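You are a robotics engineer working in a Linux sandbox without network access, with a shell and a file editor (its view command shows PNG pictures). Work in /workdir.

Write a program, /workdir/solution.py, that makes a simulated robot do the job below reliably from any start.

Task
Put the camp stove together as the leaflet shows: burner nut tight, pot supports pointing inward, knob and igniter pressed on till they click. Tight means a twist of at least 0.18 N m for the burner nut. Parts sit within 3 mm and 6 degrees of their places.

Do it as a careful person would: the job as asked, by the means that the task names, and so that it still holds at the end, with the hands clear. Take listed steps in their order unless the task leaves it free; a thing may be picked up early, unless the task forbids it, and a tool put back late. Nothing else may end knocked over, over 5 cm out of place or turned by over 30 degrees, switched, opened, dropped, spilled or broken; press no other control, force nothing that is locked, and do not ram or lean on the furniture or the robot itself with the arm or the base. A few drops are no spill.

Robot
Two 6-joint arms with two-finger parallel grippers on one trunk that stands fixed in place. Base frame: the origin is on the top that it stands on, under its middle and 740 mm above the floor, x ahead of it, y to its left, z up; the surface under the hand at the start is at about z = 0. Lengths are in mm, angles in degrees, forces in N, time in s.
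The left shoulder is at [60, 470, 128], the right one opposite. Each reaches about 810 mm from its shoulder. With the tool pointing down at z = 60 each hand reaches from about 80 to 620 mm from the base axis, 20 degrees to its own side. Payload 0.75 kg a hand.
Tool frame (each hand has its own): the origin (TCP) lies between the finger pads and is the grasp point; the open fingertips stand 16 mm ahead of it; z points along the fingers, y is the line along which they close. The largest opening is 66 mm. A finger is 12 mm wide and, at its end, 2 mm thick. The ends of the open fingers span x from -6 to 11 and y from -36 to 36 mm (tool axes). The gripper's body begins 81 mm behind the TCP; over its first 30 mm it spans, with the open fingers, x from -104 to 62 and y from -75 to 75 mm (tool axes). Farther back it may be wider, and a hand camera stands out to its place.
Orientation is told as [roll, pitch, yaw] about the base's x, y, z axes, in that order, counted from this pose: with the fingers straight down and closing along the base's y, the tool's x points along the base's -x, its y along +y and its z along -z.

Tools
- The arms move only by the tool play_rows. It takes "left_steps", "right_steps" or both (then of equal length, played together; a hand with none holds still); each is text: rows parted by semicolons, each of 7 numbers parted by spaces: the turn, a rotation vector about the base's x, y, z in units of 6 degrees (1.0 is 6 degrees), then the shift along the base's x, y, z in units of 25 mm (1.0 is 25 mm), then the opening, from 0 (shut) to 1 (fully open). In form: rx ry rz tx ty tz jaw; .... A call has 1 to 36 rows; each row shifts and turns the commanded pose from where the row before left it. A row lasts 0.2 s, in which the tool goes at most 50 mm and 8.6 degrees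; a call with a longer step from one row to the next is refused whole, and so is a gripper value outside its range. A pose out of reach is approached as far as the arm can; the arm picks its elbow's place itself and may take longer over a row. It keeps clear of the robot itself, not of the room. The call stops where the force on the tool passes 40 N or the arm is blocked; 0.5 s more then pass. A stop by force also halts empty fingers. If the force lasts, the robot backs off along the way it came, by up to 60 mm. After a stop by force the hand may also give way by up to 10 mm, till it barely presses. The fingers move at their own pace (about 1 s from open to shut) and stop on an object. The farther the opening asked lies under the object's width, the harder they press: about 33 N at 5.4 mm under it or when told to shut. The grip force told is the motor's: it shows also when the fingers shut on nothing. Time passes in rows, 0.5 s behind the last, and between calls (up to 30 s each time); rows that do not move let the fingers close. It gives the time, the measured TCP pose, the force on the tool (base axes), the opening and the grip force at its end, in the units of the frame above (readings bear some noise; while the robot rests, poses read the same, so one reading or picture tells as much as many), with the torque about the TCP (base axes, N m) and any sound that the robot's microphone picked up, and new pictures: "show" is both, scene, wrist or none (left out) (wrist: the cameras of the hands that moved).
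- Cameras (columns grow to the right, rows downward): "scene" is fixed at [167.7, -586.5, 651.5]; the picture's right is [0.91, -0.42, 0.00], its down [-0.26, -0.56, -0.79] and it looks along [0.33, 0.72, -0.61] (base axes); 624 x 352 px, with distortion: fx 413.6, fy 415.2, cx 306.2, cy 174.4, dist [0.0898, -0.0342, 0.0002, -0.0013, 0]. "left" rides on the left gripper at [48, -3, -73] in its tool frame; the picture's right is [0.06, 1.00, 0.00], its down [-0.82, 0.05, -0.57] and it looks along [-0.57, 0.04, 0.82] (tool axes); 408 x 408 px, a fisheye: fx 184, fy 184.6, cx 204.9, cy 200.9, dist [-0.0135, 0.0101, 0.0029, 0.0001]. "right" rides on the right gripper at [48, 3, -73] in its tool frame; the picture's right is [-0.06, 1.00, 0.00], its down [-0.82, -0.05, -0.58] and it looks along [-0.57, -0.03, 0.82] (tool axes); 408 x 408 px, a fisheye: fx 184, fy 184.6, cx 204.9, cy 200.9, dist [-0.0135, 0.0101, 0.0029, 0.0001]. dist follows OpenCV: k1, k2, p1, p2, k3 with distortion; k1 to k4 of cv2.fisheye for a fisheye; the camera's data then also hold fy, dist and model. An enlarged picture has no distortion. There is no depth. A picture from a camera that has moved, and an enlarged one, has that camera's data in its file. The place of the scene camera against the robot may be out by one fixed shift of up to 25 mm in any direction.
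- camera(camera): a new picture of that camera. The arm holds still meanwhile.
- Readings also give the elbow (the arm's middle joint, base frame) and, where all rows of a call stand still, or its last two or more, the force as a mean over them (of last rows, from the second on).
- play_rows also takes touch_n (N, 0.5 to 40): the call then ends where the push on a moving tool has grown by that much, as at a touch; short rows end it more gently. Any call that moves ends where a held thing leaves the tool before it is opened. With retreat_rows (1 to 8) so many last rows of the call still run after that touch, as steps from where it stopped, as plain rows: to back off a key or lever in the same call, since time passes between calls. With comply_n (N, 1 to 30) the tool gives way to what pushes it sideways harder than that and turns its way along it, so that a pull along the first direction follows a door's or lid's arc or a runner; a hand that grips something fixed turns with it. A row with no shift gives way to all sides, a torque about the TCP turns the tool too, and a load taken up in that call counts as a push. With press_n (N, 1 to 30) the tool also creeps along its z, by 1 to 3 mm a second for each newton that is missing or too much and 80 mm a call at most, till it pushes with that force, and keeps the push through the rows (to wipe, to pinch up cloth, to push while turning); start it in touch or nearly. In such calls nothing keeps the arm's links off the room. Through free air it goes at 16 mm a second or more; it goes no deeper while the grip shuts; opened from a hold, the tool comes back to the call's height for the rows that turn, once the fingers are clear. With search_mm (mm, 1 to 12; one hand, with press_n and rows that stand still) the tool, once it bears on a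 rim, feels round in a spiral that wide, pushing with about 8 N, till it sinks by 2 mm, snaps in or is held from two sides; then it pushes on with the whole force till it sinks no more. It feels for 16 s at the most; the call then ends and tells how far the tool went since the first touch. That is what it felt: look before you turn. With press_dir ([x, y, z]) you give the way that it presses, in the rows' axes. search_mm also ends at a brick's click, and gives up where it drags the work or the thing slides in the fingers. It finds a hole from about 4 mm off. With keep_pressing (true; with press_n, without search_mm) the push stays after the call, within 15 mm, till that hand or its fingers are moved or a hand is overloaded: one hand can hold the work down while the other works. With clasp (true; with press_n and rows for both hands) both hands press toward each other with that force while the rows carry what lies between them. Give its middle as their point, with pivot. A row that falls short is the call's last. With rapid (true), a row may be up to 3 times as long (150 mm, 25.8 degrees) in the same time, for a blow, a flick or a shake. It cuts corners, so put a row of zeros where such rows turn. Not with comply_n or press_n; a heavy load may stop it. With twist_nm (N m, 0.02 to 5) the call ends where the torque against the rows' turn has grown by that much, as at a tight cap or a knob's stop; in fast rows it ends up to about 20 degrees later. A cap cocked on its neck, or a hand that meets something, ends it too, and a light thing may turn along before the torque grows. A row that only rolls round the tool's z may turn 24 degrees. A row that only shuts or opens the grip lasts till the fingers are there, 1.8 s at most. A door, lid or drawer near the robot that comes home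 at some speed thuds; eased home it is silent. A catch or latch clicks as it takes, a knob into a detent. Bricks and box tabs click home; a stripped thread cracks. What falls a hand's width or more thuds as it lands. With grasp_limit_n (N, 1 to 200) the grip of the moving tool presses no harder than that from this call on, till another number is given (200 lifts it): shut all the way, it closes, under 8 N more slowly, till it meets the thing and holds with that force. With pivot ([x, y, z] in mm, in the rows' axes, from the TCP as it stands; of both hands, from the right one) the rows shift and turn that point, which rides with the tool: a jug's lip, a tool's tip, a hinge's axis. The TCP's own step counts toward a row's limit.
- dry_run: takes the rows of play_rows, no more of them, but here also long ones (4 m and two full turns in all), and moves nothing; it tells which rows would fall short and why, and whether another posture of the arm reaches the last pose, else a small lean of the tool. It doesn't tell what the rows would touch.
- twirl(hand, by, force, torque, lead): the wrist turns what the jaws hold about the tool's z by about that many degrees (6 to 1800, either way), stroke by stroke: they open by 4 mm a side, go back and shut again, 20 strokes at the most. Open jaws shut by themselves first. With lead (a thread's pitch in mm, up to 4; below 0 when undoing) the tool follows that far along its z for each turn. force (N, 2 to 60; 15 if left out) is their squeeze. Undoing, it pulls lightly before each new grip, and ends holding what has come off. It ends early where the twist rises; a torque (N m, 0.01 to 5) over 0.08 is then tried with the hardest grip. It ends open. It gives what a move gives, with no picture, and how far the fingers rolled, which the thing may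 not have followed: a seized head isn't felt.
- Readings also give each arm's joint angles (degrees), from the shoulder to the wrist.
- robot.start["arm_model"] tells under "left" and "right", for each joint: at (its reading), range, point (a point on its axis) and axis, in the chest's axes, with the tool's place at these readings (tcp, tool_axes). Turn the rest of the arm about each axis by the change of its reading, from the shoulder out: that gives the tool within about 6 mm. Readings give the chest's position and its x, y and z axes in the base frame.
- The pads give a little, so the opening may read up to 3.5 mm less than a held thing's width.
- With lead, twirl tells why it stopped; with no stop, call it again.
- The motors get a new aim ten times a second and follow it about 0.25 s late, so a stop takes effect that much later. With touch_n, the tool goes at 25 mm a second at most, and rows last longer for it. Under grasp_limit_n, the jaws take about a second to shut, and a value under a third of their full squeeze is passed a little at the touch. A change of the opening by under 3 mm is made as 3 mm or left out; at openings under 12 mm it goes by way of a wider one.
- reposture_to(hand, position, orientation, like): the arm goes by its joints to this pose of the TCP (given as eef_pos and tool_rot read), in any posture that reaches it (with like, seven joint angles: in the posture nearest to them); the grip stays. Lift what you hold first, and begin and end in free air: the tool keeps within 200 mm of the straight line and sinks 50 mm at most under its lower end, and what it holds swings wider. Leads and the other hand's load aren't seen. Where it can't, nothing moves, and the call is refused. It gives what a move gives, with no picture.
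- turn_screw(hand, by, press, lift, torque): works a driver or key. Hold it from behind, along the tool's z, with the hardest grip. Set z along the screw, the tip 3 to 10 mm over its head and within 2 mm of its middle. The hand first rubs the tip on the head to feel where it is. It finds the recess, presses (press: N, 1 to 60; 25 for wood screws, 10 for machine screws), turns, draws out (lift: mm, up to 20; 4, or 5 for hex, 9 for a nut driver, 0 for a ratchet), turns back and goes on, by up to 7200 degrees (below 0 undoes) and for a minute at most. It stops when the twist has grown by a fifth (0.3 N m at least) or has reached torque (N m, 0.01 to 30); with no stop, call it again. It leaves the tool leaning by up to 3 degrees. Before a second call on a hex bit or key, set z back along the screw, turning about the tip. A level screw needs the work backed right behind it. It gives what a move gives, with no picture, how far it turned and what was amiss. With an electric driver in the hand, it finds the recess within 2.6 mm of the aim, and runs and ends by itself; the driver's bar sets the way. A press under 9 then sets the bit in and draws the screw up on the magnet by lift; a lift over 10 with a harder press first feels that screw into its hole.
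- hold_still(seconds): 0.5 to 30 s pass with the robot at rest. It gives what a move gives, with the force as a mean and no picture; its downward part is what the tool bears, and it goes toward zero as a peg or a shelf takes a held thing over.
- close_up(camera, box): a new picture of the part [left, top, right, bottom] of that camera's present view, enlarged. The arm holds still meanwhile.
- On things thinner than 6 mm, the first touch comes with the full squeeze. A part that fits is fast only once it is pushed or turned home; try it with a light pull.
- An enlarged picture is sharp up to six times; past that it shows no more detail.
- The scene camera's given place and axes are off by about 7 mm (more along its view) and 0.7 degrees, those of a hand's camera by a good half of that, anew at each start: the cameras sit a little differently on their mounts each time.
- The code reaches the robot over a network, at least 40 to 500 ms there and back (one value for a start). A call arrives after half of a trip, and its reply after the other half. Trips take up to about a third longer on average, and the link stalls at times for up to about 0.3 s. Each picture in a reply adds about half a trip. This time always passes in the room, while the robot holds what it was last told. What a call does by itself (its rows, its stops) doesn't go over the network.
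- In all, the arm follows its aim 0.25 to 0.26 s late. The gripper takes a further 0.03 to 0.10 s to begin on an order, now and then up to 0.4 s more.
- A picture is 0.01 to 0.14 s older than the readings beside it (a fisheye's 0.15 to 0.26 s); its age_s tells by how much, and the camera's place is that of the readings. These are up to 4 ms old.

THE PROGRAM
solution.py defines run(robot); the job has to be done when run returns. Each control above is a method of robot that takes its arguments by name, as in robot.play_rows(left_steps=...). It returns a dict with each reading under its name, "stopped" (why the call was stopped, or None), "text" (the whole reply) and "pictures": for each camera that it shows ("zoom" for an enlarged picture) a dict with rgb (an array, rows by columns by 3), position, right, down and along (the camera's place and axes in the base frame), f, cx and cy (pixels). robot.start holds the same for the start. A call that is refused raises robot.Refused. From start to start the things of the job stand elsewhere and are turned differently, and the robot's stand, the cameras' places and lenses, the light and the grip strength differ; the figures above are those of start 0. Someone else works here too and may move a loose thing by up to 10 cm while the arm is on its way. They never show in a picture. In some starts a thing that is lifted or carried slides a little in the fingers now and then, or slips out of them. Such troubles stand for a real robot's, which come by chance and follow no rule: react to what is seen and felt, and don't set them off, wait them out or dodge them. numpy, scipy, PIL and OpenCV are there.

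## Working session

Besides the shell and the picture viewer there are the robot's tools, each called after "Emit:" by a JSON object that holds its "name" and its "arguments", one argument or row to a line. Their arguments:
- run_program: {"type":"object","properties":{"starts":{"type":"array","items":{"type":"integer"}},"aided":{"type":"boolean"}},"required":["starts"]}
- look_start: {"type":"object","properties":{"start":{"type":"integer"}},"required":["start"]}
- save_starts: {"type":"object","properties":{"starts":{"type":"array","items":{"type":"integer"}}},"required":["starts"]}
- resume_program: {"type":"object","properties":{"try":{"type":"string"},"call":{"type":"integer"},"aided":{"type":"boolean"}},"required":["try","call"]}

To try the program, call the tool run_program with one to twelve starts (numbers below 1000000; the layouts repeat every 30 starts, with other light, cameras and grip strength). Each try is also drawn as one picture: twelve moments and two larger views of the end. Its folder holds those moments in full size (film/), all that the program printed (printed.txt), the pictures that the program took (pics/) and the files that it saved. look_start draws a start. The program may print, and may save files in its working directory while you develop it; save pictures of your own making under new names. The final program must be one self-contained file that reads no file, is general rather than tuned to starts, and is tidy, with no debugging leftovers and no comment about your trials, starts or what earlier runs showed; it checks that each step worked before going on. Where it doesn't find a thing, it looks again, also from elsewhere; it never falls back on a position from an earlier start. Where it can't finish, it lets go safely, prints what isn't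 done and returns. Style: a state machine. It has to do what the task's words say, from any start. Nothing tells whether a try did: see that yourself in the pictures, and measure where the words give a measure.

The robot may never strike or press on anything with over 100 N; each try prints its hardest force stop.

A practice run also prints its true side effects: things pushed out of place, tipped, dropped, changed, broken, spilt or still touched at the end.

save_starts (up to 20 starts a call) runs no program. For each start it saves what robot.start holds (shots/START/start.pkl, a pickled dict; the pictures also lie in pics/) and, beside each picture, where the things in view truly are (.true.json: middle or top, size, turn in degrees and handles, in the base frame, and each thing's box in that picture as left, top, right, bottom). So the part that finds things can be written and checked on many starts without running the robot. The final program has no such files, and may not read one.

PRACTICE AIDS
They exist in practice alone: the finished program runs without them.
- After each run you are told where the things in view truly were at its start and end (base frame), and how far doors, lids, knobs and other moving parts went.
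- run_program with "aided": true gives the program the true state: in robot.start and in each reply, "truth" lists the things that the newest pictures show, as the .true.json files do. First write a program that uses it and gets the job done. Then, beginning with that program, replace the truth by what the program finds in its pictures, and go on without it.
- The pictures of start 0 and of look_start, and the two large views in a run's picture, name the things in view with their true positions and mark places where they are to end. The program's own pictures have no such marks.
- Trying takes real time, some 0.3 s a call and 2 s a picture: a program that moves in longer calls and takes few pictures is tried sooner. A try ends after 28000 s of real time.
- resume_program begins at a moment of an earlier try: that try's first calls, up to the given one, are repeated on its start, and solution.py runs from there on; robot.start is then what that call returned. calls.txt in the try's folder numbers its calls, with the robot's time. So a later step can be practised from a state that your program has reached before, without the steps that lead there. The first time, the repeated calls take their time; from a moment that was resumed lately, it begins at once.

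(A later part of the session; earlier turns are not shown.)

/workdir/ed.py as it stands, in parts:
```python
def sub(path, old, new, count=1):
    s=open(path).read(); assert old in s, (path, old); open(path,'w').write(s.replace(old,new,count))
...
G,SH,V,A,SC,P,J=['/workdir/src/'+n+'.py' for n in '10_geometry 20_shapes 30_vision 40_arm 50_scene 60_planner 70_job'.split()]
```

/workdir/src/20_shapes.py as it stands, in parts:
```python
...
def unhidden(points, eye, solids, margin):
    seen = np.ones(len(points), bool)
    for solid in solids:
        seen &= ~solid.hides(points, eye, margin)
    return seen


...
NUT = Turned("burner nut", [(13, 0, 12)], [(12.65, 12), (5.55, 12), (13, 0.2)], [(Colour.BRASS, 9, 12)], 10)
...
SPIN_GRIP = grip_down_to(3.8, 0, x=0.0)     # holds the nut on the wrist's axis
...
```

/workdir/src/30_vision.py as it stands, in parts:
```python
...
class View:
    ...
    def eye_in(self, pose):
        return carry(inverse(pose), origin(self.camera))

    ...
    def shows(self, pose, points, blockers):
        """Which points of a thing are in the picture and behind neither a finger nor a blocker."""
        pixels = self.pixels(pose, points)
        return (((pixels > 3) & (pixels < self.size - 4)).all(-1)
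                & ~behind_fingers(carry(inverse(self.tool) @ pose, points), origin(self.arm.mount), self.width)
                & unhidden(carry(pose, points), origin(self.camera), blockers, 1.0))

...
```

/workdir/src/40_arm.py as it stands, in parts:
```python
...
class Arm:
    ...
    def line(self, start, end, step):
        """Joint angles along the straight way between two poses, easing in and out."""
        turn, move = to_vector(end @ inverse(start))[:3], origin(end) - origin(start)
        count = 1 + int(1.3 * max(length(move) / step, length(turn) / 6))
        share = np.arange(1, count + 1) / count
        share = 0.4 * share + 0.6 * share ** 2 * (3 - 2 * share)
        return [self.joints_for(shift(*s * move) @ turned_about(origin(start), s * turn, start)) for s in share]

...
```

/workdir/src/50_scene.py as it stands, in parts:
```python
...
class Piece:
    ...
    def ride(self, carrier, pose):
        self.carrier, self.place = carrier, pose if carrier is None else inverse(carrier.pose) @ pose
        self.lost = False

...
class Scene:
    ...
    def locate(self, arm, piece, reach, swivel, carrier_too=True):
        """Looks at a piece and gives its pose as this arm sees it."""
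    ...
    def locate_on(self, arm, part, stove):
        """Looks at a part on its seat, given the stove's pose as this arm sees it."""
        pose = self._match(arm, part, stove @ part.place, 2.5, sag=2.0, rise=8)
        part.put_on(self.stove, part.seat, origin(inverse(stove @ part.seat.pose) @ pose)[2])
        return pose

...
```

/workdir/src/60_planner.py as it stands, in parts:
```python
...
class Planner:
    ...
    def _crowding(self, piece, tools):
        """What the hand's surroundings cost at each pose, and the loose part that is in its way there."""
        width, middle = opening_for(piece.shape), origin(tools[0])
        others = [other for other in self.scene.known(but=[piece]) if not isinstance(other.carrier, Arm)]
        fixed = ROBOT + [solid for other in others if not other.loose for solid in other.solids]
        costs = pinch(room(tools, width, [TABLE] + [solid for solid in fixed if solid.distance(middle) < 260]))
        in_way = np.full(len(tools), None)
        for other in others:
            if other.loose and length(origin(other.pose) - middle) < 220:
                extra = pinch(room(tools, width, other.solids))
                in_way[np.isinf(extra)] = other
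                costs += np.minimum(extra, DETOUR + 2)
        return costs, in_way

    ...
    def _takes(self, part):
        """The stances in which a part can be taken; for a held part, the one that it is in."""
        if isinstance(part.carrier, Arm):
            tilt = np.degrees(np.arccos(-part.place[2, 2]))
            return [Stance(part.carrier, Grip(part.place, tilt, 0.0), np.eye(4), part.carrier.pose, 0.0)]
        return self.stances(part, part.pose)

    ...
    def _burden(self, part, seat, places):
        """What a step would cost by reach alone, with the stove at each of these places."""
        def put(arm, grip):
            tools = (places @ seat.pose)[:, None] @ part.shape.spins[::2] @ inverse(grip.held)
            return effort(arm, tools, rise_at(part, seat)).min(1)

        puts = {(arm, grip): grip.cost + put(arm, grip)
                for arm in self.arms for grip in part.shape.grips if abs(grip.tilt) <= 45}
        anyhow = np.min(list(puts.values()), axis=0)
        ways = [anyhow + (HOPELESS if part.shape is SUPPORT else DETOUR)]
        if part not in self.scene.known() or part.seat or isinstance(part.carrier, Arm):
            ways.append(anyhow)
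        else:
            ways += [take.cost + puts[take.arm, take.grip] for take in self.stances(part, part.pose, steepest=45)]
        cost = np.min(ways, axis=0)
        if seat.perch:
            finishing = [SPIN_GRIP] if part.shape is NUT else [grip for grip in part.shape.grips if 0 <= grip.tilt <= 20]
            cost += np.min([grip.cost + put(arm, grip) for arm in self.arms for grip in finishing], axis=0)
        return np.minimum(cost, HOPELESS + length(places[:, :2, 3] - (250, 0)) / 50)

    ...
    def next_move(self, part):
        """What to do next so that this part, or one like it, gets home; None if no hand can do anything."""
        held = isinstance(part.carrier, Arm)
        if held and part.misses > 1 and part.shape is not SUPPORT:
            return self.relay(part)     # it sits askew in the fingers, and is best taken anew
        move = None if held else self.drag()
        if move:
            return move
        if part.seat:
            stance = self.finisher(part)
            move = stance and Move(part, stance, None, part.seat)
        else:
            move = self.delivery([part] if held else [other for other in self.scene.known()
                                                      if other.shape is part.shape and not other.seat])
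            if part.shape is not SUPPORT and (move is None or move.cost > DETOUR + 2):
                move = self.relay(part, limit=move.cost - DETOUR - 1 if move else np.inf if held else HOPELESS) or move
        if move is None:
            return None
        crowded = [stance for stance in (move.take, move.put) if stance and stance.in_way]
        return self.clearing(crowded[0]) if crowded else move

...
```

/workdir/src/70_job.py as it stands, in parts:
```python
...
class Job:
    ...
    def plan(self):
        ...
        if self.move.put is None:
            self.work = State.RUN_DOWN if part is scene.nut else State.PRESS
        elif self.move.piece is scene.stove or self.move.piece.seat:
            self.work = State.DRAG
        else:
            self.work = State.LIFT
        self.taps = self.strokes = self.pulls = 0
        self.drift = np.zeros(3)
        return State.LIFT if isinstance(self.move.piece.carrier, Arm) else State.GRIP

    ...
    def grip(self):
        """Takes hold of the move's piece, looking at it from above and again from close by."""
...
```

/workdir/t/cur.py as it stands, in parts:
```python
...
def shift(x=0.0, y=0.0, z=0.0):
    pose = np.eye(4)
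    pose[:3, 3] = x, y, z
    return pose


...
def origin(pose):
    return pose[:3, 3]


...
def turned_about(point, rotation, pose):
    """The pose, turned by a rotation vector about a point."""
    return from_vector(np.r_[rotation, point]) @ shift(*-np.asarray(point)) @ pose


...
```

```bash
cd /workdir && cat psim.py | head -80; cat build.py; ls dev; (timeout 560 python3 psim.py 1 0 1 2 3 4 5 6 > t/ps_a.txt 2>&1 &) ; timeout 560 python3 psim.py 1 7 8 9 10 11 12 13 14 > t/ps_b.txt 2>&1; sleep 5; cat t/ps_a.txt t/ps_b.txt | cut -c1-220
```

```text
# offline planner simulation on the known layouts (truth), optionally jittered
import sys,time,pickle,glob,numpy as np
from replay import load
from maps import things
np.set_printoptions(precision=1,suppress=True,linewidth=170)
open('t/cur.py','w').write(''.join(open(f).read() for f in sorted(glob.glob('src/*.py')))); S=load('t/cur.py')
N={'brass air collar':S.COLLAR,'wind guard':S.GUARD,'copper burner head':S.HEAD,'flame disc':S.DISC,'burner nut':S.NUT,'red gas knob':S.KNOB,'push igniter':S.IGNITER}
class R:
    def __init__(s,start): s.start=start
class FA(S.Arm):
    q=None
    @property
    def joints(s): return s.q if s.q is not None else S.backward(s.shoulder,s._read_pose())
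def world(n):
    link=S.Link(R(pickle.load(open(f'shots/{n}/start.pkl','rb')))); arms=[FA(link,s) for s in ('left','right')]; sc=S.Scene()
    for t in things(n):
        P=S.standing(*t['centre'][:2],t['yaw']); nm=t['name']
        if nm=='camp stove base': sc.stove.ride(None,P@S.shift(0,23,0))
        elif nm=='leaflet': sc.leaflet.ride(None,P@S.shift(0,-96,0)@S.about_z(90))
        elif nm=='slotted wooden block': sc.block.ride(None,P@S.shift(0,-32.5,0))
        elif nm in N:
            p=next(p for p in sc.parts if p.shape is N[nm]); p.ride(None,P@S.about_z(-90*p.shape.lying)@p.shape.rest)
    return arms,sc
def randomise(sc,rng):
    while True:
        sc.stove.ride(None,S.standing(rng.uniform(180,480),rng.uniform(-140,140),rng.uniform(0,360)))
        sc.block.ride(None,S.standing(rng.uniform(190,460),rng.uniform(-350,-130),rng.uniform(-117,-57)))
        sc.leaflet.ride(None,S.standing(rng.uniform(475,680),rng.uniform(-150,150),rng.uniform(-8,8)))
        pts=S.carry(sc.stove.pose,S.STOVE.landmarks*(1,1,.3)); b=S.carry(sc.block.pose,[(x,y,3) for x in (-75,0,75) for y in (-57,30,122)])
        if min(s.distance(pts).min() for s in sc.block.solids+sc.leaflet.solids+S.ROBOT)>30 and min(s.distance(b).min() for s in sc.leaflet.solids+S.ROBOT+sc.stove.solids)>30: break
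    ps=[p for p in sc.parts if p.shape is not S.SUPPORT]
    for p in ps: p.lost=True
    for p in ps:
        while True:
            x=rng.uniform(55,600); y=rng.uniform(-300,0) if p.shape.lying else rng.uniform(-230,0) if rng.random()<.15 else rng.uniform(0,430)
            if min(np.hypot(x-60,y-470),np.hypot(x-60,y+470))<690 and min(s.distance(np.array([x,y,3.])) for s in sc.solids())>p.shape.radius+25: break
        p.ride(None,S.standing(x,y,rng.uniform(0,360))@p.shape.rest)
def show(st): return '%s t%d q4 %d q6 %d c%.1f'%(st.arm.side[0],st.grip.tilt,*st.arm.joints_for(st.tool)[[3,5]],st.cost)
def simulate(arms,sc,verbose=True):
    pl=S.Planner(sc,arms); log=[]; t0=time.time(); extra=0; worst=0
    for it in range(24):
        part=next((p for p in sc.parts if not p.firm),None)
        if part is None: break
        try:
            m=pl.next_move(part)
            if m is None: raise S.Trouble("no move "+part.shape.name)
            if m.put is None: log.append('   finish %s %s'%(part.shape.name,show(m.take))); part.firm=True; continue
            drag=m.piece is sc.stove or m.piece.seat
        except S.Trouble as e: log.append('TROUBLE %s'%e); extra=99; break
        goal=m.put.tool@m.take.grip.held
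        if drag:
            d=S.origin(m.put.tool)-S.origin(m.take.tool); sc.stove.ride(None,S.shift(*d)@sc.stove.pose); extra+=1; what='DRAG %s to %s by %s'%(d[:2],S.origin(sc.stove.pose)[:2],m.piece.shape.name)
        elif m.seat: m.piece.ride(sc.stove,sc.stove.pose@m.seat.pose); m.piece.seat=m.seat; m.piece.firm=not m.seat.perch; what=m.piece.shape.name
        else: m.piece.ride(None,goal@S.inverse(m.put.spin)); extra+=1; what='RELAY %s to %s'%(m.piece.shape.name,S.origin(goal)[:2])
        worst=max(worst,m.cost); log.append('   %-40s %s -> %s = %.1f'%(what,show(m.take),show(m.put),m.cost))
    else: log.append('LOOP'); extra=98
    if verbose or extra>50: print('\n'.join(l for l in log if verbose>1 or l.strip()[0].isupper() or 'ign' in l or float(l.split('= ')[-1] if '= ' in l else 0)>3))
    return extra,round(worst,1),round(time.time()-t0)
if __name__=='__main__':
    if sys.argv[1]=='r':
        for seed in range(int(sys.argv[2]),int(sys.argv[3])):
            arms,sc=world(0); randomise(sc,np.random.default_rng(seed)); p=S.origin(sc.stove.pose)[:2].copy(); print('seed',seed,p,simulate(arms,sc,int(sys.argv[4]) if len(sys.argv)>4 else 0),flush=True)
    else:
        for n in sys.argv[2:]:
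            arms,sc=world(int(n)); print('layout',n,S.origin(sc.stove.pose)[:2]); print('  ',simulate(arms,sc,int(sys.argv[1])),flush=True)
import sys,glob,os,pickle,base64,zlib,numpy as np
# build.py final | [SNAP=run:call] build.py dev [extra files]
parts=[open(f).read() for f in sorted(glob.glob('src/*.py'))]
if sys.argv[1]=='dev':
    snap='None'
    if os.environ.get('SNAP'):
        run,call=os.environ['SNAP'].split(':'); d=pickle.load(open('runs/%s/log.pkl'%run,'rb')); start=dict(d['start']); start.pop('truth',None)
        start['pictures']={c:dict(p,rgb=np.zeros((9,9,3),np.uint8)) for c,p in start['pictures'].items()}
        s=pickle.load(open('runs/%s/snaps.pkl'%run,'rb'))[int(call)]
        snap=repr(base64.b64encode(zlib.compress(pickle.dumps((start,s,int(call))))).decode())
    parts+=['\n\nSNAP = %s\n'%snap,open('dev/snapshot.py').read()]+[open(f).read() for f in sys.argv[2:]]+[open('dev/hooks.py').read()]
open('solution.py','w').write(''.join(parts).rstrip()+'\n')
compile(open('solution.py').read(),'solution.py','exec')
e1.py
e2.py
e3.py
e4.py
e5.py
e6.py
e7.py
e8.py
hooks.py
snapshot.py
x1.py
x2.py
x3.py
x4.py
layout 0 [471.7  90.2]
   DRAG [-221.7 -100.2] to [250. -10.] by stove base l t10 q4 -3 q6 20 c0.0 -> l t10 q4 1 q6 -8 c0.0 = 0.2
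   RELAY igniter to [410.  -16.5]           r t110 q4 -23 q6 108 c1.2 -> r t110 q4 15 q6 -47 c0.3 = 1.9
   igniter                                  l t-45 q4 -59 q6 91 c0.8 -> l t-45 q4 57 q6 57 c0.7 = 1.5
   finish igniter l t0 q4 0 q6 -32 c0.0
   (2, np.float64(1.9), 46)
layout 1 [348.2 -93.2]
   DRAG [-173.2   38.2] to [175. -55.] by stove base r t0 q4 0 q6 -25 c0.0 -> r t0 q4 0 q6 -3 c0.0 = 0.0
   RELAY igniter to [381.8  14.3]           r t-90 q4 0 q6 5 c0.0 -> r t-90 q4 0 q6 -65 c0.4 = 0.4
   igniter                                  r t-45 q4 49 q6 -102 c0.7 -> r t-45 q4 32 q6 45 c0.4 = 1.1
   finish igniter r t0 q4 0 q6 2 c0.0
   (2, np.float64(1.1), 33)
layout 2 [181.   39.2]
   pot support                              r t-15 q4 14 q6 129 c0.3 -> r t-15 q4 -4 q6 -161 c0.9 = 3.1
   igniter                                  r t-45 q4 -57 q6 106 c0.8 -> r t-45 q4 -67 q6 -60 c0.8 = 1.7
   finish igniter r t0 q4 0 q6 -21 c0.0
   (0, np.float64(3.1), 14)
layout 3 [186.1  88.4]
   DRAG [-11.1 -83.4] to [175.   5.] by stove base l t0 q4 0 q6 -65 c0.1 -> l t0 q4 0 q6 -69 c0.1 = 0.1
   igniter                                  r t-45 q4 48 q6 -146 c0.8 -> r t-45 q4 36 q6 55 c0.4 = 1.3
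   finish igniter r t0 q4 0 q6 9 c0.0
   (1, np.float64(1.3), 18)
layout 4 [198.2 138.3]
   DRAG [-23.2 -88.3] to [175.  50.] by stove base l t0 q4 0 q6 -54 c0.3 -> l t0 q4 0 q6 -62 c0.1 = 2.4
   pot support                              r t15 q4 10 q6 -37 c0.0 -> r t15 q4 -1 q6 4 c0.1 = 4.7
   RELAY igniter to [335.7   8.3]           r t-90 q4 0 q6 -24 c0.0 -> r t-90 q4 0 q6 -91 c0.4 = 0.4
   igniter                                  r t-45 q4 42 q6 -111 c0.8 -> r t-45 q4 60 q6 61 c0.7 = 1.6
   finish igniter r t0 q4 0 q6 -36 c0.0
   (2, np.float64(4.7), 39)
layout 5 [ 430. -100.]
   DRAG [-105.   15.] to [325. -85.] by stove base r t0 q4 0 q6 -34 c0.0 -> r t0 q4 0 q6 -24 c0.0 = 0.0
   RELAY igniter to [113.5  40. ]           r t90 q4 0 q6 20 c0.0 -> r t90 q4 0 q6 81 c0.1 = 0.1
   igniter                                  r t-45 q4 40 q6 -120 c0.7 -> r t-45 q4 -31 q6 -43 c0.4 = 1.0
   finish igniter r t0 q4 0 q6 28 c0.0
   (2, np.float64(1.5), 36)
layout 6 [343.  -21.6]
   pot support                              r t-15 q4 17 q6 116 c0.2 -> r t-15 q4 -3 q6 -167 c1.3 = 3.5
   RELAY igniter to [121.8  34.3]           r t-90 q4 0 q6 125 c0.2 -> r t-90 q4 0 q6 -38 c0.0 = 0.3
   igniter                                  r t-45 q4 72 q6 -110 c1.1 -> r t-45 q4 -40 q6 -59 c0.5 = 1.5
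   finish igniter r t0 q4 0 q6 28 c0.0
   (1, np.float64(3.5), 39)
layout 7 [328.9 -95.6]
   RELAY igniter to [153.5  40. ]           r t90 q4 0 q6 171 c1.4 -> r t90 q4 0 q6 76 c0.1 = 1.4
   igniter                                  r t-45 q4 39 q6 -120 c0.7 -> r t-45 q4 -30 q6 -41 c0.4 = 1.1
   finish igniter l t0 q4 0 q6 -58 c0.0
   (1, np.float64(1.4), 39)
layout 8 [ 380.2 -131. ]
   DRAG [-85.2 106. ] to [295. -25.] by stove base r t0 q4 0 q6 3 c0.0 -> r t0 q4 0 q6 19 c0.0 = 0.0
   RELAY igniter to [121.8   5.7]           l t-90 q4 0 q6 -67 c0.4 -> l t-90 q4 0 q6 38 c0.0 = 0.5
   igniter                                  l t-45 q4 -76 q6 117 c1.2 -> l t-45 q4 -35 q6 -49 c0.4 = 1.6
   finish igniter l t0 q4 0 q6 20 c0.0
   (2, np.float64(1.6), 33)
layout 9 [313.9 -10.6]
   pot support                              r t-15 q4 17 q6 112 c0.2 -> r t-15 q4 -2 q6 -168 c1.5 = 3.7
   RELAY igniter to [175.7 111.8]           r t110 q4 -4 q6 10 c0.0 -> r t110 q4 -17 q6 57 c0.1 = 0.5
   igniter                                  l t-45 q4 -48 q6 133 c0.8 -> l t-45 q4 36 q6 52 c0.5 = 1.3
   finish igniter r t0 q4 0 q6 26 c0.0
   (1, np.float64(3.7), 34)
layout 10 [301.  -56.2]
   pot support                              r t-15 q4 -12 q6 -42 c0.6 -> r t-15 q4 -5 q6 -159 c0.7 = 3.3
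   RELAY igniter to [ 144.3 -168.2]         r t90 q4 0 q6 -102 c0.1 -> r t90 q4 0 q6 -71 c0.1 = 0.2
   igniter                                  r t-45 q4 -33 q6 146 c0.7 -> r t-45 q4 -33 q6 -47 c0.4 = 1.1
   finish igniter r t0 q4 0 q6 35 c0.1
   (1, np.float64(3.3), 38)
layout 11 [330.   0.]
   pot support                              r t-15 q4 10 q6 148 c0.3 -> r t-15 q4 -4 q6 -163 c1.0 = 3.3
   RELAY igniter to [115.7  71.8]           r t90 q4 0 q6 7 c0.4 -> r t90 q4 0 q6 52 c0.0 = 0.4
   igniter                                  l t-45 q4 -54 q6 128 c0.8 -> l t-45 q4 39 q6 53 c0.5 = 1.3
   finish igniter r t0 q4 0 q6 31 c0.0
   (1, np.float64(3.3), 53)
layout 12 [431.6 -77. ]
   RELAY gas knob to [130.  60.]            r t0 q4 0 q6 48 c0.0 -> r t0 q4 0 q6 2 c0.0 = 0.0
   DRAG [-166.6   52. ] to [265. -25.] by stove base r t0 q4 0 q6 -22 c0.0 -> r t0 q4 0 q6 -3 c0.0 = 0.0
   RELAY igniter to [421.8 -14.3]           r t110 q4 -18 q6 64 c0.1 -> r t110 q4 3 q6 -11 c0.0 = 0.5
   igniter                                  l t-45 q4 -47 q6 99 c0.7 -> l t-45 q4 -34 q6 -47 c0.4 = 1.1
   finish igniter l t0 q4 0 q6 22 c0.0
   (3, np.float64(1.4), 35)
layout 13 [458.1 -14.9]
   DRAG [-58.1 -40.1] to [400. -55.] by stove base l t30 q4 -1 q6 2 c0.0 -> l t30 q4 4 q6 -8 c0.0 = 0.9
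   pot support                              r t-15 q4 18 q6 107 c0.2 -> r t-15 q4 3 q6 166 c1.3 = 3.5
   RELAY igniter to [244.3 -11.8]           r t-90 q4 0 q6 5 c0.0 -> r t-90 q4 0 q6 39 c0.0 = 0.0
   igniter                                  l t-45 q4 39 q6 -120 c0.6 -> l t-45 q4 -42 q6 -66 c0.5 = 1.2
   finish igniter l t0 q4 0 q6 10 c0.0
   (2, np.float64(3.5), 28)
layout 14 [232.  101.7]
   DRAG [ -42.  -186.7] to [190. -85.] by stove base l t10 q4 8 q6 -49 c0.2 -> l t10 q4 8 q6 -57 c0.1 = 0.5
   RELAY igniter to [315.7   8.3]           r t90 q4 0 q6 32 c0.0 -> r t90 q4 0 q6 89 c0.1 = 0.1
   igniter                                  r t-45 q4 42 q6 -113 c0.7 -> r t-45 q4 -67 q6 -55 c0.8 = 1.5
   finish igniter r t0 q4 0 q6 79 c0.1
   RELAY gas knob to [330.   0.]            l t0 q4 0 q6 2 c0.0 -> l t0 q4 0 q6 0 c0.0 = 0.0
   (3, np.float64(2.7), 29)
```

```bash
cd /workdir && cat ed.py && awk 'length>120{print FILENAME": "FNR": "$0}' src/*.py; cat dev/hooks.py
```

```text
def sub(path, old, new, count=1):
    s=open(path).read(); assert old in s, (path, old); open(path,'w').write(s.replace(old,new,count))
def between(path, a, b, new):
    s=open(path).read(); i=s.index(a); j=s.index(b,i) if b else len(s); open(path,'w').write(s[:i]+new+s[j:])
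G,SH,V,A,SC,P,J=['/workdir/src/'+n+'.py' for n in '10_geometry 20_shapes 30_vision 40_arm 50_scene 60_planner 70_job'.split()]
src/30_vision.py: 181:         grid = np.stack(np.meshgrid(*[s * np.arange(-n, n + 1) for s, n in zip(steps, counts)]), -1).reshape(-1, 3) @ axes
src/30_vision.py: 208:         profile = np.stack([map_coordinates(self.smooth[..., c], [y, x], order=1, mode="nearest") for c in range(3)], -1)
src/30_vision.py: 269:             points = points[self.shows(pose, points, blockers) & unhidden(points, self.eye_in(pose), shape.solids, -0.15)]
src/40_arm.py: 84:         """How far each pose is from the joints' limits and from bringing the forearm to the trunk; below 0 it is out."""
src/50_scene.py: 41:         self.ride(self.carrier, shift(*(origin(seen) - origin(pose))[:2]) @ turned_about(origin(pose), (0, 0, turn), pose))
src/50_scene.py: 88:         return min(alike, key=lambda part: (not isinstance(part.carrier, Arm), part.seat is None, part.lost), default=None)
src/50_scene.py: 112:             return self.locate_on(arm, piece, self.locate(arm, self.stove, reach, swivel) if carrier_too else self.stove.pose)
src/50_scene.py: 132:         best = view.match(expected, part.shape.edges, (reach, 1.5, reach), (1, 4, 1, reach, 1.5, reach), blockers=blockers)
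src/50_scene.py: 135:                 slid = view.match(expected, part.shape.edges, (12, 1.5, 12), (1, 20, 1, 12, 1.5, 12), [(0, turn, 0)], blockers)
src/60_planner.py: 223:             finishing = [SPIN_GRIP] if part.shape is NUT else [grip for grip in part.shape.grips if 0 <= grip.tilt <= 20]
src/60_planner.py: 366:             return [joints for a, b in pairwise(poses) if not np.allclose(a, b, atol=0.01) for joints in arm.line(a, b, 22)]


# ---- dev hooks
import pickle as _pickle, os as _os, time as _time, traceback as _tb, builtins as _b
np.set_printoptions(precision=1, suppress=True, linewidth=220)
DBG = {'n': 0, 'draw': _os.environ.get('DRAW'), 'robot': None, 'out': None, 'job': None, 'from': int(_os.environ.get('FROM', 0))}
class Recorder:
    def __init__(s, robot):
        s._r = robot; s.start = robot.start; s.Refused = robot.Refused; s.log = []; s.truth = {}; s.t = 0; s.snaps = {}; s.base = 0
        if SNAP:
            import base64, zlib
            first, s.snap, s.base = _pickle.loads(zlib.decompress(base64.b64decode(SNAP)))
            s.start = {**first, **robot.start, 'pictures': first['pictures'], 'arm_model': first['arm_model'], 'chest position': first['chest position']}
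        s._see(robot.start)
    def _see(s, r):
        for t in r.get('truth') or []:
            if t['name'] != 'pot support':
                o = s.truth.get(t['name'])
                if o and t['name'] not in ('leaflet',) and (length(np.subtract(o['centre'], t['centre'])) > 3 or abs(wrap(o['yaw'] - t['yaw'])) > 3 or abs(o['tilt'] - t['tilt']) > 3):
                    say('      truth', t['name'], t['centre'], t['yaw'], t['tilt'])
                s.truth[t['name']] = t
        s.t = r.get('time_s', s.t)
    def __getattr__(s, name):
        def f(**k):
            try: r = getattr(s._r, name)(**k)
            except s.Refused as e:
                s.log.append((name, k, ('refused', str(e)))); raise
            q = dict(r)
            q['pictures'] = {c: dict(p, rgb=cv2.imencode('.png', p['rgb'])[1]) for c, p in (r.get('pictures') or {}).items()} if not _os.environ.get('REPLAY') else {}
            s.log.append((name, k, q)); s._see(r)
            extra = [l for l in r['text'].split('\n') if not l.startswith(('left_', 'right_', 'chest', 'time_s', 'stops so far')) and 'joints allow' not in l] if name not in ('camera', 'close_up') else []
            if extra or r['stopped']: say('   <%s>' % name, r['stopped'], ' | '.join(extra)[:400])
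            return r
        return f
def say(*a):
    r = DBG['robot']; _b.print('[%d %.0fs]' % (r.base + len(r.log), r.t) if r else '', *[round(float(x), 2) if isinstance(x, (float, np.floating)) else x for x in a], file=DBG['out'], flush=True)
def print(*a):
    r = DBG['robot']; _b.print('[%d]' % (r.base + len(r.log)), *a)
    if DBG['out']: say('!!!', *a)
def rd(a): r = a.link.readings; return 'F', np.array(r[a.side + '_force']), 'tw %.3f' % a.twist, 'w', r[a.side + '_width']
_NAMES = {}
_match = View.match
def _dmatch(self, expected, edges_from, reach, doubt, turns=((0, 0, 0),), blockers=None):
    m = _match(self, expected, edges_from, reach, doubt, turns, blockers)
    DBG['last'] = (self, expected, edges_from, reach, doubt, turns, blockers, m)
    if not (reach[0] == 12 and reach[1] == 1.5): DBG['narrow'] = m.share
    name = getattr(getattr(edges_from, '__self__', None), 'name', 'fingers')
    if not (reach[0] == 12 and reach[1] == 1.5) or m.share > DBG['narrow'] + .06: say('    see', name, '%.2f %d' % (m.share, m.found), 'at', origin(m.pose), 'off', to_vector(inverse(expected) @ m.pose))
    n = DBG['robot'].base + len(DBG['robot'].log) if DBG['robot'] else 0
    if DBG['draw'] and n >= DBG['from']:
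        im = cv2.resize(self.picture['rgb'], None, fx=2, fy=2, interpolation=cv2.INTER_CUBIC)
        for pose, col in ((expected, (0, 0, 255)), (m.pose, (255, 0, 255))):
            e = edges_from(self.eye_in(pose))
            if blockers is not None: e = e[self.shows(pose, e[:, :3], blockers)]
            for u in self.pixels(pose, e[:, :3]):
                if np.abs(u).max() < 3000: cv2.circle(im, tuple(int(round(x)) for x in (u + .5) * 2 - .5), 1 if col[0] == 0 else 2, col, -1)
        cv2.putText(im, '%d %s %.2f %d' % (n, name, m.share, m.found), (8, 36), 0, 1.1, (255, 255, 0), 2)
        _os.makedirs(DBG['draw'], exist_ok=True); DBG['n'] += 1
        cv2.imwrite('%s/%04d_%03d.jpg' % (DBG['draw'], n, DBG['n']), im[..., ::-1])
    return m
View.match = _dmatch
_seek = View.seek
def _dseek(self, colour, *a, **k):
    s, p = _seek(self, colour, *a, **k)
    if s > .25: say('    seek', colour.name, s, origin(p)[:2], round(bearing(p[:3, 0])))
    return s, p
View.seek = _dseek
def _show(st): return '%s t%d %s q%s c%.1f' % (st.arm.side, st.grip.tilt, origin(st.tool).round(), st.arm.joints_for(st.tool)[2:].round(), st.cost) if st else '-'
def _state(name):
    f = getattr(Job, name)
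    def g(self):
        DBG['job'] = self
        if name != 'plan': say(name.upper())
        else: DBG['robot'].snaps.setdefault(DBG['robot'].base + len(DBG['robot'].log), take_snapshot(self))
        if name == 'plan' and globals().get('STOP') and STOP(self): say('STOPPED by dev'); return State.DONE
        r = f(self)
        if name == 'plan' and self.move: say('PLAN', self.work.name, self.move.piece.shape.name, 'seat' if self.move.seat else 'table', _show(self.move.take), '->', _show(self.move.put))
        if name == 'survey': say('  missing', [p.shape.name for p in self.scene.missing()], 'leaflet', None if self.scene.leaflet.lost else origin(self.scene.leaflet.pose))
        return r
    setattr(Job, name, g)
for _s in State:
    if _s is not State.DONE: _state(_s.name.lower())
def _after(cls, name, tell):
    f = getattr(cls, name)
    def g(self, *a, **k):
        r = f(self, *a, **k); tell(self, r, *a, **k); return r
    setattr(cls, name, g)
def _rel(a):
    j = DBG['job']; m = j.move
    if m and m.seat and m.piece.carrier is a and j.goal is not None: return to_vector(inverse(j.goal) @ m.piece.pose)
    return origin(inverse(j.scene.stove.pose) @ a.pose @ FINGERTIPS)
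_after(Calibration, 'add', lambda s, r, v, m: say('   cal %.1f' % s.misfit, s.errors[s.arms.index(v.arm)], s.place))
_after(Arm, 'settle', lambda s, r, pose, point=FINGERTIPS, **k: say('   settle', origin(s.pose @ point) - origin(pose @ point)))
_after(Arm, 'set_jaw', lambda s, r, w: say('   jaw', w, *rd(s)) if w == 0 else None)
_after(Arm, 'press', lambda s, r, pose, point, force, **k: say('   press', force, _rel(s), *rd(s)))
_after(Arm, 'roll', lambda s, r, angle, *a, **k: say('   roll %.0f at %.1f' % (angle, s.joints[5]), _rel(s), *rd(s)) if s.jaw == 0 else None)
_after(Arm, 'follow', lambda s, r, path, rest=1, touching=False, **k: say('   touch', _rel(s), *rd(s)) if touching else None)
_run = run
def _resume(rec):
    job = DBG['job'] = Job(rec); put_snapshot(job, rec.snap); job.prepare = job.plan
    if globals().get('experiment'): experiment(job)
    else: job.run()
if SNAP: _run = _resume
def run(robot):
    rec = DBG['robot'] = Recorder(robot); t0 = _time.process_time()
    if not _os.environ.get('REPLAY'): DBG['out'] = open('say.txt', 'w')
    try: _run(rec)
    except Exception:
        if _os.environ.get('REPLAY'): raise
        print(_tb.format_exc())
    finally:
        _b.print('cpu %.0f s, %d calls' % (_time.process_time() - t0, len(rec.log)))
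        if not _os.environ.get('REPLAY'): 
            _pickle.dump(dict(start=rec.start, log=rec.log, base=rec.base), open('log.pkl', 'wb')); _pickle.dump(rec.snaps, open('snaps.pkl', 'wb'))
```

```bash
cd /workdir && cat > t/e7.py <<'EOF'
from ed import *
sub(V,'''        grid = np.stack(np.meshgrid(*[s * np.arange(-n, n + 1) for s, n in zip(steps, counts)]), -1).reshape(-1, 3) @ axes
''','''        ticks = [size * np.arange(-count, count + 1) for size, count in zip(steps, counts)]
        grid = np.stack(np.meshgrid(*ticks), -1).reshape(-1, 3) @ axes
''')
sub(V,'''        profile = np.stack([map_coordinates(self.smooth[..., c], [y, x], order=1, mode="nearest") for c in range(3)], -1)
''','''        profile = np.dstack([map_coordinates(self.smooth[..., c], [y, x], order=1, mode="nearest") for c in range(3)])
''')
sub(V,'''            points = points[self.shows(pose, points, blockers) & unhidden(points, self.eye_in(pose), shape.solids, -0.15)]
''','''            facing = unhidden(points, self.eye_in(pose), shape.solids, -0.15)
            points = points[facing & self.shows(pose, points, blockers)]
''')
sub(A,'''        """How far each pose is from the joints' limits and from bringing the forearm to the trunk; below 0 it is out."""
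''','''        """How far each pose is from the joints' limits and its forearm from the trunk; below 0 it is ruled out."""
''')
sub(SC,'''        self.ride(self.carrier, shift(*(origin(seen) - origin(pose))[:2]) @ turned_about(origin(pose), (0, 0, turn), pose))
''','''        turned = turned_about(origin(pose), (0, 0, turn), pose)
        self.ride(self.carrier, shift(*(origin(seen) - origin(pose))[:2]) @ turned)
''')
sub(SC,'''        return min(alike, key=lambda part: (not isinstance(part.carrier, Arm), part.seat is None, part.lost), default=None)
''','''        return min(alike, key=lambda part: (not part.held, part.seat is None, part.lost), default=None)
''')
sub(SC,'''    @property
    def loose(self):
''','''    @property
    def held(self):
        return isinstance(self.carrier, Arm)

    @property
    def loose(self):
''')
sub(SC,'''            return self.locate_on(arm, piece, self.locate(arm, self.stove, reach, swivel) if carrier_too else self.stove.pose)
''','''            stove = self.locate(arm, self.stove, reach, swivel) if carrier_too else self.stove.pose
            return self.locate_on(arm, piece, stove)
''')
sub(SC,'''        best = view.match(expected, part.shape.edges, (reach, 1.5, reach), (1, 4, 1, reach, 1.5, reach), blockers=blockers)
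        if best.share < 0.8:
            for turn in range(-24, 25, 6):
                slid = view.match(expected, part.shape.edges, (12, 1.5, 12), (1, 20, 1, 12, 1.5, 12), [(0, turn, 0)], blockers)
''','''
        def match(slide, swing, turn=0):
            return view.match(expected, part.shape.edges, (slide, 1.5, slide), (1, swing, 1, slide, 1.5, slide),
                              [(0, turn, 0)], blockers)

        best = match(reach, 4)
        if best.share < 0.8:
            for turn in range(-24, 25, 6):
                slid = match(12, 20, turn)
''')
sub(P,'''            finishing = [SPIN_GRIP] if part.shape is NUT else [grip for grip in part.shape.grips if 0 <= grip.tilt <= 20]
''','''            steep = [grip for grip in part.shape.grips if 0 <= grip.tilt <= 20]
            finishing = [SPIN_GRIP] if part.shape is NUT else steep
''')
sub(P,'''            return [joints for a, b in pairwise(poses) if not np.allclose(a, b, atol=0.01) for joints in arm.line(a, b, 22)]
''','''            legs = [(a, b) for a, b in pairwise(poses) if not np.allclose(a, b, atol=0.01)]
            return [joints for a, b in legs for joints in arm.line(a, b, 22)]
''')
sub(P,'if not isinstance(other.carrier, Arm)]','if not other.held]')
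sub(P,'        if isinstance(part.carrier, Arm):\n','        if part.held:\n')
sub(P,'part.seat or isinstance(part.carrier, Arm):','part.seat or part.held:')
sub(P,'held = isinstance(part.carrier, Arm)','held = part.held')
sub(J,'if isinstance(self.move.piece.carrier, Arm) else','if self.move.piece.held else')
EOF
python3 - < t/e7.py && grep -n "isinstance" src/*.py; awk 'length>120{print FILENAME": "FNR}' src/*.py; python3 build.py dev
```

```text
src/50_scene.py:26:        return isinstance(self.carrier, Arm)
src/50_scene.py:30:        return self.carrier is None and isinstance(self.shape, Turned)
src/50_scene.py:119:        upright_round = isinstance(piece.shape, Turned) and not piece.shape.lying
src/50_scene.py:161:        elif isinstance(piece.shape, Turned):
src/50_scene.py:214:        alike = [other for other in self.parts if other.carrier is None and isinstance(other.shape, Turned)
```

Emit:
{"name": "run_program", "arguments": {
  "starts": [65,60,71,74,42],
  "aided": true
}}

```text
start 65: the program ran to its end; ended at 1199 s after 676 calls; force stops 0; side effects: none; picture: runs/027_start65/film.png
truly, at the start (base frame, mm): camp stove base middle [407.0, -100.0, 43.0], turned -90.0 degrees; brass air collar middle [364.0, -234.0, 9.0], turned 141.0 degrees; wind guard middle [418.0, 197.0, 7.0], turned -142.0 degrees; copper burner head middle [389.0, 105.0, 12.0], turned 18.0 degrees; flame disc middle [251.0, 12.0, 5.0], turned 44.0 degrees; pot support middle [400.0, -319.0, 43.0], turned 93.0 degrees; pot support middle [404.0, -387.0, 43.0], turned -87.0 degrees; pot support middle [465.0, -316.0, 43.0], turned 93.0 degrees; pot support middle [469.0, -384.0, 43.0], turned -87.0 degrees; burner nut middle [441.0, 28.0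, 6.0], turned -142.0 degrees; red gas knob middle [552.0, -2.0, 10.0], turned 76.0 degrees; push igniter middle [434.0, -230.0, 10.0], turned 102.0 degrees; slotted wooden block middle [467.0, -350.0, 10.0], turned -87.0 degrees; leaflet middle [699.0, -135.0, 133.0], turned -88.0 degrees
truly, at the end (base frame, mm): camp stove base middle [223.0, -106.0, 43.0], turned -90.0 degrees; brass air collar middle [246.0, -107.0, 31.0], turned -176.0 degrees; wind guard middle [246.0, -106.0, 46.0], turned -122.0 degrees; copper burner head middle [246.0, -107.0, 54.0], turned -10.0 degrees; flame disc middle [246.0, -107.0, 70.0], turned 42.0 degrees; pot support middle [281.0, -72.0, 61.0], turned 45.0 degrees; pot support middle [211.0, -141.0, 61.0], turned -135.0 degrees; pot support middle [211.0, -72.0, 61.0], turned 134.0 degrees; pot support middle [280.0, -142.0, 61.0], turned -45.0 degrees; burner nut middle [246.0, -107.0, 81.0], turned 165.0 degrees; red gas knob middle [141.0, -134.0, 31.0], turned 75.0 degrees; push igniter middle [142.0, -76.0, 24.0], turned -141.0 degrees; slotted wooden block middle [468.0, -350.0, 10.0], turned -86.0 degrees
[109] lift: the right arm was held up (stopped in row 8 (right hand): the held thing left the tool; the commanded pose is now the measured one)
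[156] grip: the wind guard is not seen where it was
[676] The stove is put together.
cpu 117 s, 676 calls

start 60: the program ran to its end; ended at 1073 s after 581 calls; force stops 0; side effects: none; picture: runs/027_start60/film.png
truly, at the start (base frame, mm): camp stove base middle [452.0, 102.0, 43.0], turned -121.0 degrees; brass air collar middle [229.0, 30.0, 9.0], turned 9.0 degrees; wind guard middle [295.0, 286.0, 7.0], turned -124.0 degrees; copper burner head middle [503.0, -64.0, 12.0], turned -4.0 degrees; flame disc middle [203.0, 301.0, 5.0], turned -80.0 degrees; pot support middle [359.0, -166.0, 43.0], turned 93.0 degrees; pot support middle [363.0, -234.0, 43.0], turned -87.0 degrees; pot support middle [424.0, -162.0, 43.0], turned 93.0 degrees; pot support middle [428.0, -230.0, 43.0], turned -87.0 degrees; burner nut middle [534.0, 325.0, 6.0], turned 3.0 degrees; red gas knob middle [480.0, 349.0, 10.0], turned 175.0 degrees; push igniter middle [302.0, -147.0, 10.0], turned 57.0 degrees; slotted wooden block middle [426.0, -196.0, 10.0], turned -87.0 degrees; leaflet middle [715.0, 51.0, 133.0], turned -90.0 degrees
truly, at the end (base frame, mm): camp stove base middle [251.0, 5.0, 43.0], turned 179.0 degrees; brass air collar middle [250.0, -18.0, 31.0], turned -31.0 degrees; wind guard middle [251.0, -18.0, 46.0], turned -155.0 degrees; copper burner head middle [250.0, -18.0, 54.0], turned 30.0 degrees; flame disc middle [251.0, -19.0, 70.0], turned -110.0 degrees; pot support middle [286.0, 16.0, 61.0], turned 44.0 degrees; pot support middle [215.0, -52.0, 61.0], turned -136.0 degrees; pot support middle [216.0, 17.0, 61.0], turned 134.0 degrees; pot support middle [285.0, -54.0, 61.0], turned -46.0 degrees; burner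 nut middle [250.0, -18.0, 81.0], turned -46.0 degrees; red gas knob middle [224.0, 86.0, 31.0], turned 115.0 degrees; push igniter middle [282.0, 85.0, 24.0], turned -24.0 degrees; slotted wooden block middle [424.0, -197.0, 10.0], turned -87.0 degrees
[581] The stove is put together.
cpu 151 s, 581 calls

start 71: the program ran to its end; ended at 1228 s after 585 calls; force stops 0; side effects: none; picture: runs/027_start71/film.png
truly, at the start (base frame, mm): camp stove base middle [307.0, 0.0, 43.0], turned -90.0 degrees; brass air collar middle [236.0, 179.0, 9.0], turned -125.0 degrees; wind guard middle [462.0, 295.0, 7.0], turned 63.0 degrees; copper burner head middle [261.0, 292.0, 12.0], turned 34.0 degrees; flame disc middle [346.0, 172.0, 5.0], turned 48.0 degrees; pot support middle [263.0, -220.0, 43.0], turned 72.0 degrees; pot support middle [242.0, -284.0, 43.0], turned -108.0 degrees; pot support middle [325.0, -240.0, 43.0], turned 72.0 degrees; pot support middle [304.0, -304.0, 43.0], turned -108.0 degrees; burner nut middle [410.0, 120.0, 6.0], turned -40.0 degrees; red gas knob middle [453.0, 51.0, 10.0], turned 102.0 degrees; push igniter middle [290.0, -129.0, 10.0], turned 138.0 degrees; slotted wooden block middle [314.0, -272.0, 10.0], turned -108.0 degrees; leaflet middle [591.0, -16.0, 133.0], turned -91.0 degrees
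truly, at the end (base frame, mm): camp stove base middle [207.0, -8.0, 43.0], turned -94.0 degrees; brass air collar middle [230.0, -9.0, 31.0], turned -133.0 degrees; wind guard middle [230.0, -9.0, 46.0], turned 8.0 degrees; copper burner head middle [230.0, -9.0, 54.0], turned -2.0 degrees; flame disc middle [230.0, -9.0, 70.0], turned 49.0 degrees; pot support middle [267.0, 23.0, 61.0], turned 41.0 degrees; pot support middle [193.0, -42.0, 61.0], turned -139.0 degrees; pot support middle [198.0, 27.0, 61.0], turned 131.0 degrees; pot support middle [262.0, -46.0, 61.0], turned -49.0 degrees; burner nut middle [230.0, -9.0, 81.0], turned -73.0 degrees; red gas knob middle [124.0, -30.0, 31.0], turned 108.0 degrees; push igniter middle [128.0, 27.0, 24.0], turned 138.0 degrees; slotted wooden block middle [314.0, -272.0, 10.0], turned -108.0 degrees; spare gas cartridge middle [650.0, -520.0, 51.0], turned -69.0 degrees
[585] The stove is put together.
cpu 113 s, 585 calls

start 74: the program ran to its end; ended at 1179 s after 589 calls; force stops 0; side effects: none; picture: runs/027_start74/film.png
truly, at the start (base frame, mm): camp stove base middle [210.0, 95.0, 43.0], turned -73.0 degrees; brass air collar middle [533.0, 144.0, 9.0], turned -86.0 degrees; wind guard middle [493.0, 405.0, 7.0], turned -117.0 degrees; copper burner head middle [387.0, 252.0, 12.0], turned -47.0 degrees; flame disc middle [459.0, 154.0, 5.0], turned 80.0 degrees; pot support middle [329.0, -152.0, 43.0], turned 63.0 degrees; pot support middle [299.0, -212.0, 43.0], turned -117.0 degrees; pot support middle [387.0, -181.0, 43.0], turned 63.0 degrees; pot support middle [357.0, -242.0, 43.0], turned -117.0 degrees; burner nut middle [597.0, -1.0, 6.0], turned 116.0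 degrees; red gas knob middle [546.0, 266.0, 10.0], turned -115.0 degrees; push igniter middle [370.0, -43.0, 10.0], turned 111.0 degrees; slotted wooden block middle [372.0, -211.0, 10.0], turned -117.0 degrees; leaflet middle [733.0, 25.0, 133.0], turned -89.0 degrees
truly, at the end (base frame, mm): camp stove base middle [171.0, 47.0, 43.0], turned -75.0 degrees; brass air collar middle [194.0, 53.0, 31.0], turned -123.0 degrees; wind guard middle [193.0, 53.0, 46.0], turned -174.0 degrees; copper burner head middle [194.0, 53.0, 54.0], turned -85.0 degrees; flame disc middle [194.0, 53.0, 70.0], turned 54.0 degrees; pot support middle [218.0, 95.0, 61.0], turned 60.0 degrees; pot support middle [169.0, 10.0, 61.0], turned -120.0 degrees; pot support middle [151.0, 77.0, 61.0], turned 150.0 degrees; pot support middle [237.0, 29.0, 61.0], turned -30.0 degrees; burner nut middle [194.0, 53.0, 81.0], turned 119.0 degrees; red gas knob middle [100.0, -1.0, 31.0], turned -132.0 degrees; push igniter middle [85.0, 55.0, 24.0], turned 155.0 degrees; slotted wooden block middle [371.0, -212.0, 10.0], turned -117.0 degrees
[589] The stove is put together.
cpu 129 s, 589 calls

start 42: the program ran to its end; ended at 985 s after 580 calls; force stops 0; side effects: none; picture: runs/027_start42/film.png
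truly, at the start (base frame, mm): camp stove base middle [432.0, -54.0, 43.0], turned 179.0 degrees; brass air collar middle [569.0, -20.0, 9.0], turned -2.0 degrees; wind guard middle [323.0, 218.0, 7.0], turned 83.0 degrees; copper burner head middle [566.0, 58.0, 12.0], turned -170.0 degrees; flame disc middle [484.0, 141.0, 5.0], turned -154.0 degrees; pot support middle [328.0, -250.0, 43.0], turned 99.0 degrees; pot support middle [339.0, -317.0, 43.0], turned -81.0 degrees; pot support middle [392.0, -240.0, 43.0], turned 99.0 degrees; pot support middle [403.0, -307.0, 43.0], turned -81.0 degrees; burner nut middle [484.0, 294.0, 6.0], turned 122.0 degrees; red gas knob middle [313.0, -38.0, 10.0], turned 101.0 degrees; push igniter middle [564.0, -191.0, 10.0], turned 67.0 degrees; slotted wooden block middle [397.0, -273.0, 10.0], turned -81.0 degrees; leaflet middle [724.0, 65.0, 133.0], turned -93.0 degrees
truly, at the end (base frame, mm): camp stove base middle [431.0, -54.0, 43.0], turned 179.0 degrees; wind guard middle [431.0, -77.0, 46.0], turned -169.0 degrees; flame disc middle [431.0, -77.0, 70.0], turned -168.0 degrees; pot support middle [466.0, -44.0, 61.0], turned 44.0 degrees; pot support middle [395.0, -111.0, 61.0], turned -136.0 degrees; pot support middle [397.0, -42.0, 61.0], turned 134.0 degrees; pot support middle [465.0, -113.0, 61.0], turned -46.0 degrees; burner nut middle [431.0, -77.0, 81.0], turned 103.0 degrees; red gas knob middle [405.0, 27.0, 31.0], turned 80.0 degrees; push igniter middle [463.0, 26.0, 24.0], turned 69.0 degrees; slotted wooden block middle [397.0, -273.0, 10.0], turned -81.0 degrees
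[580] The stove is put together.
cpu 117 s, 580 calls
```

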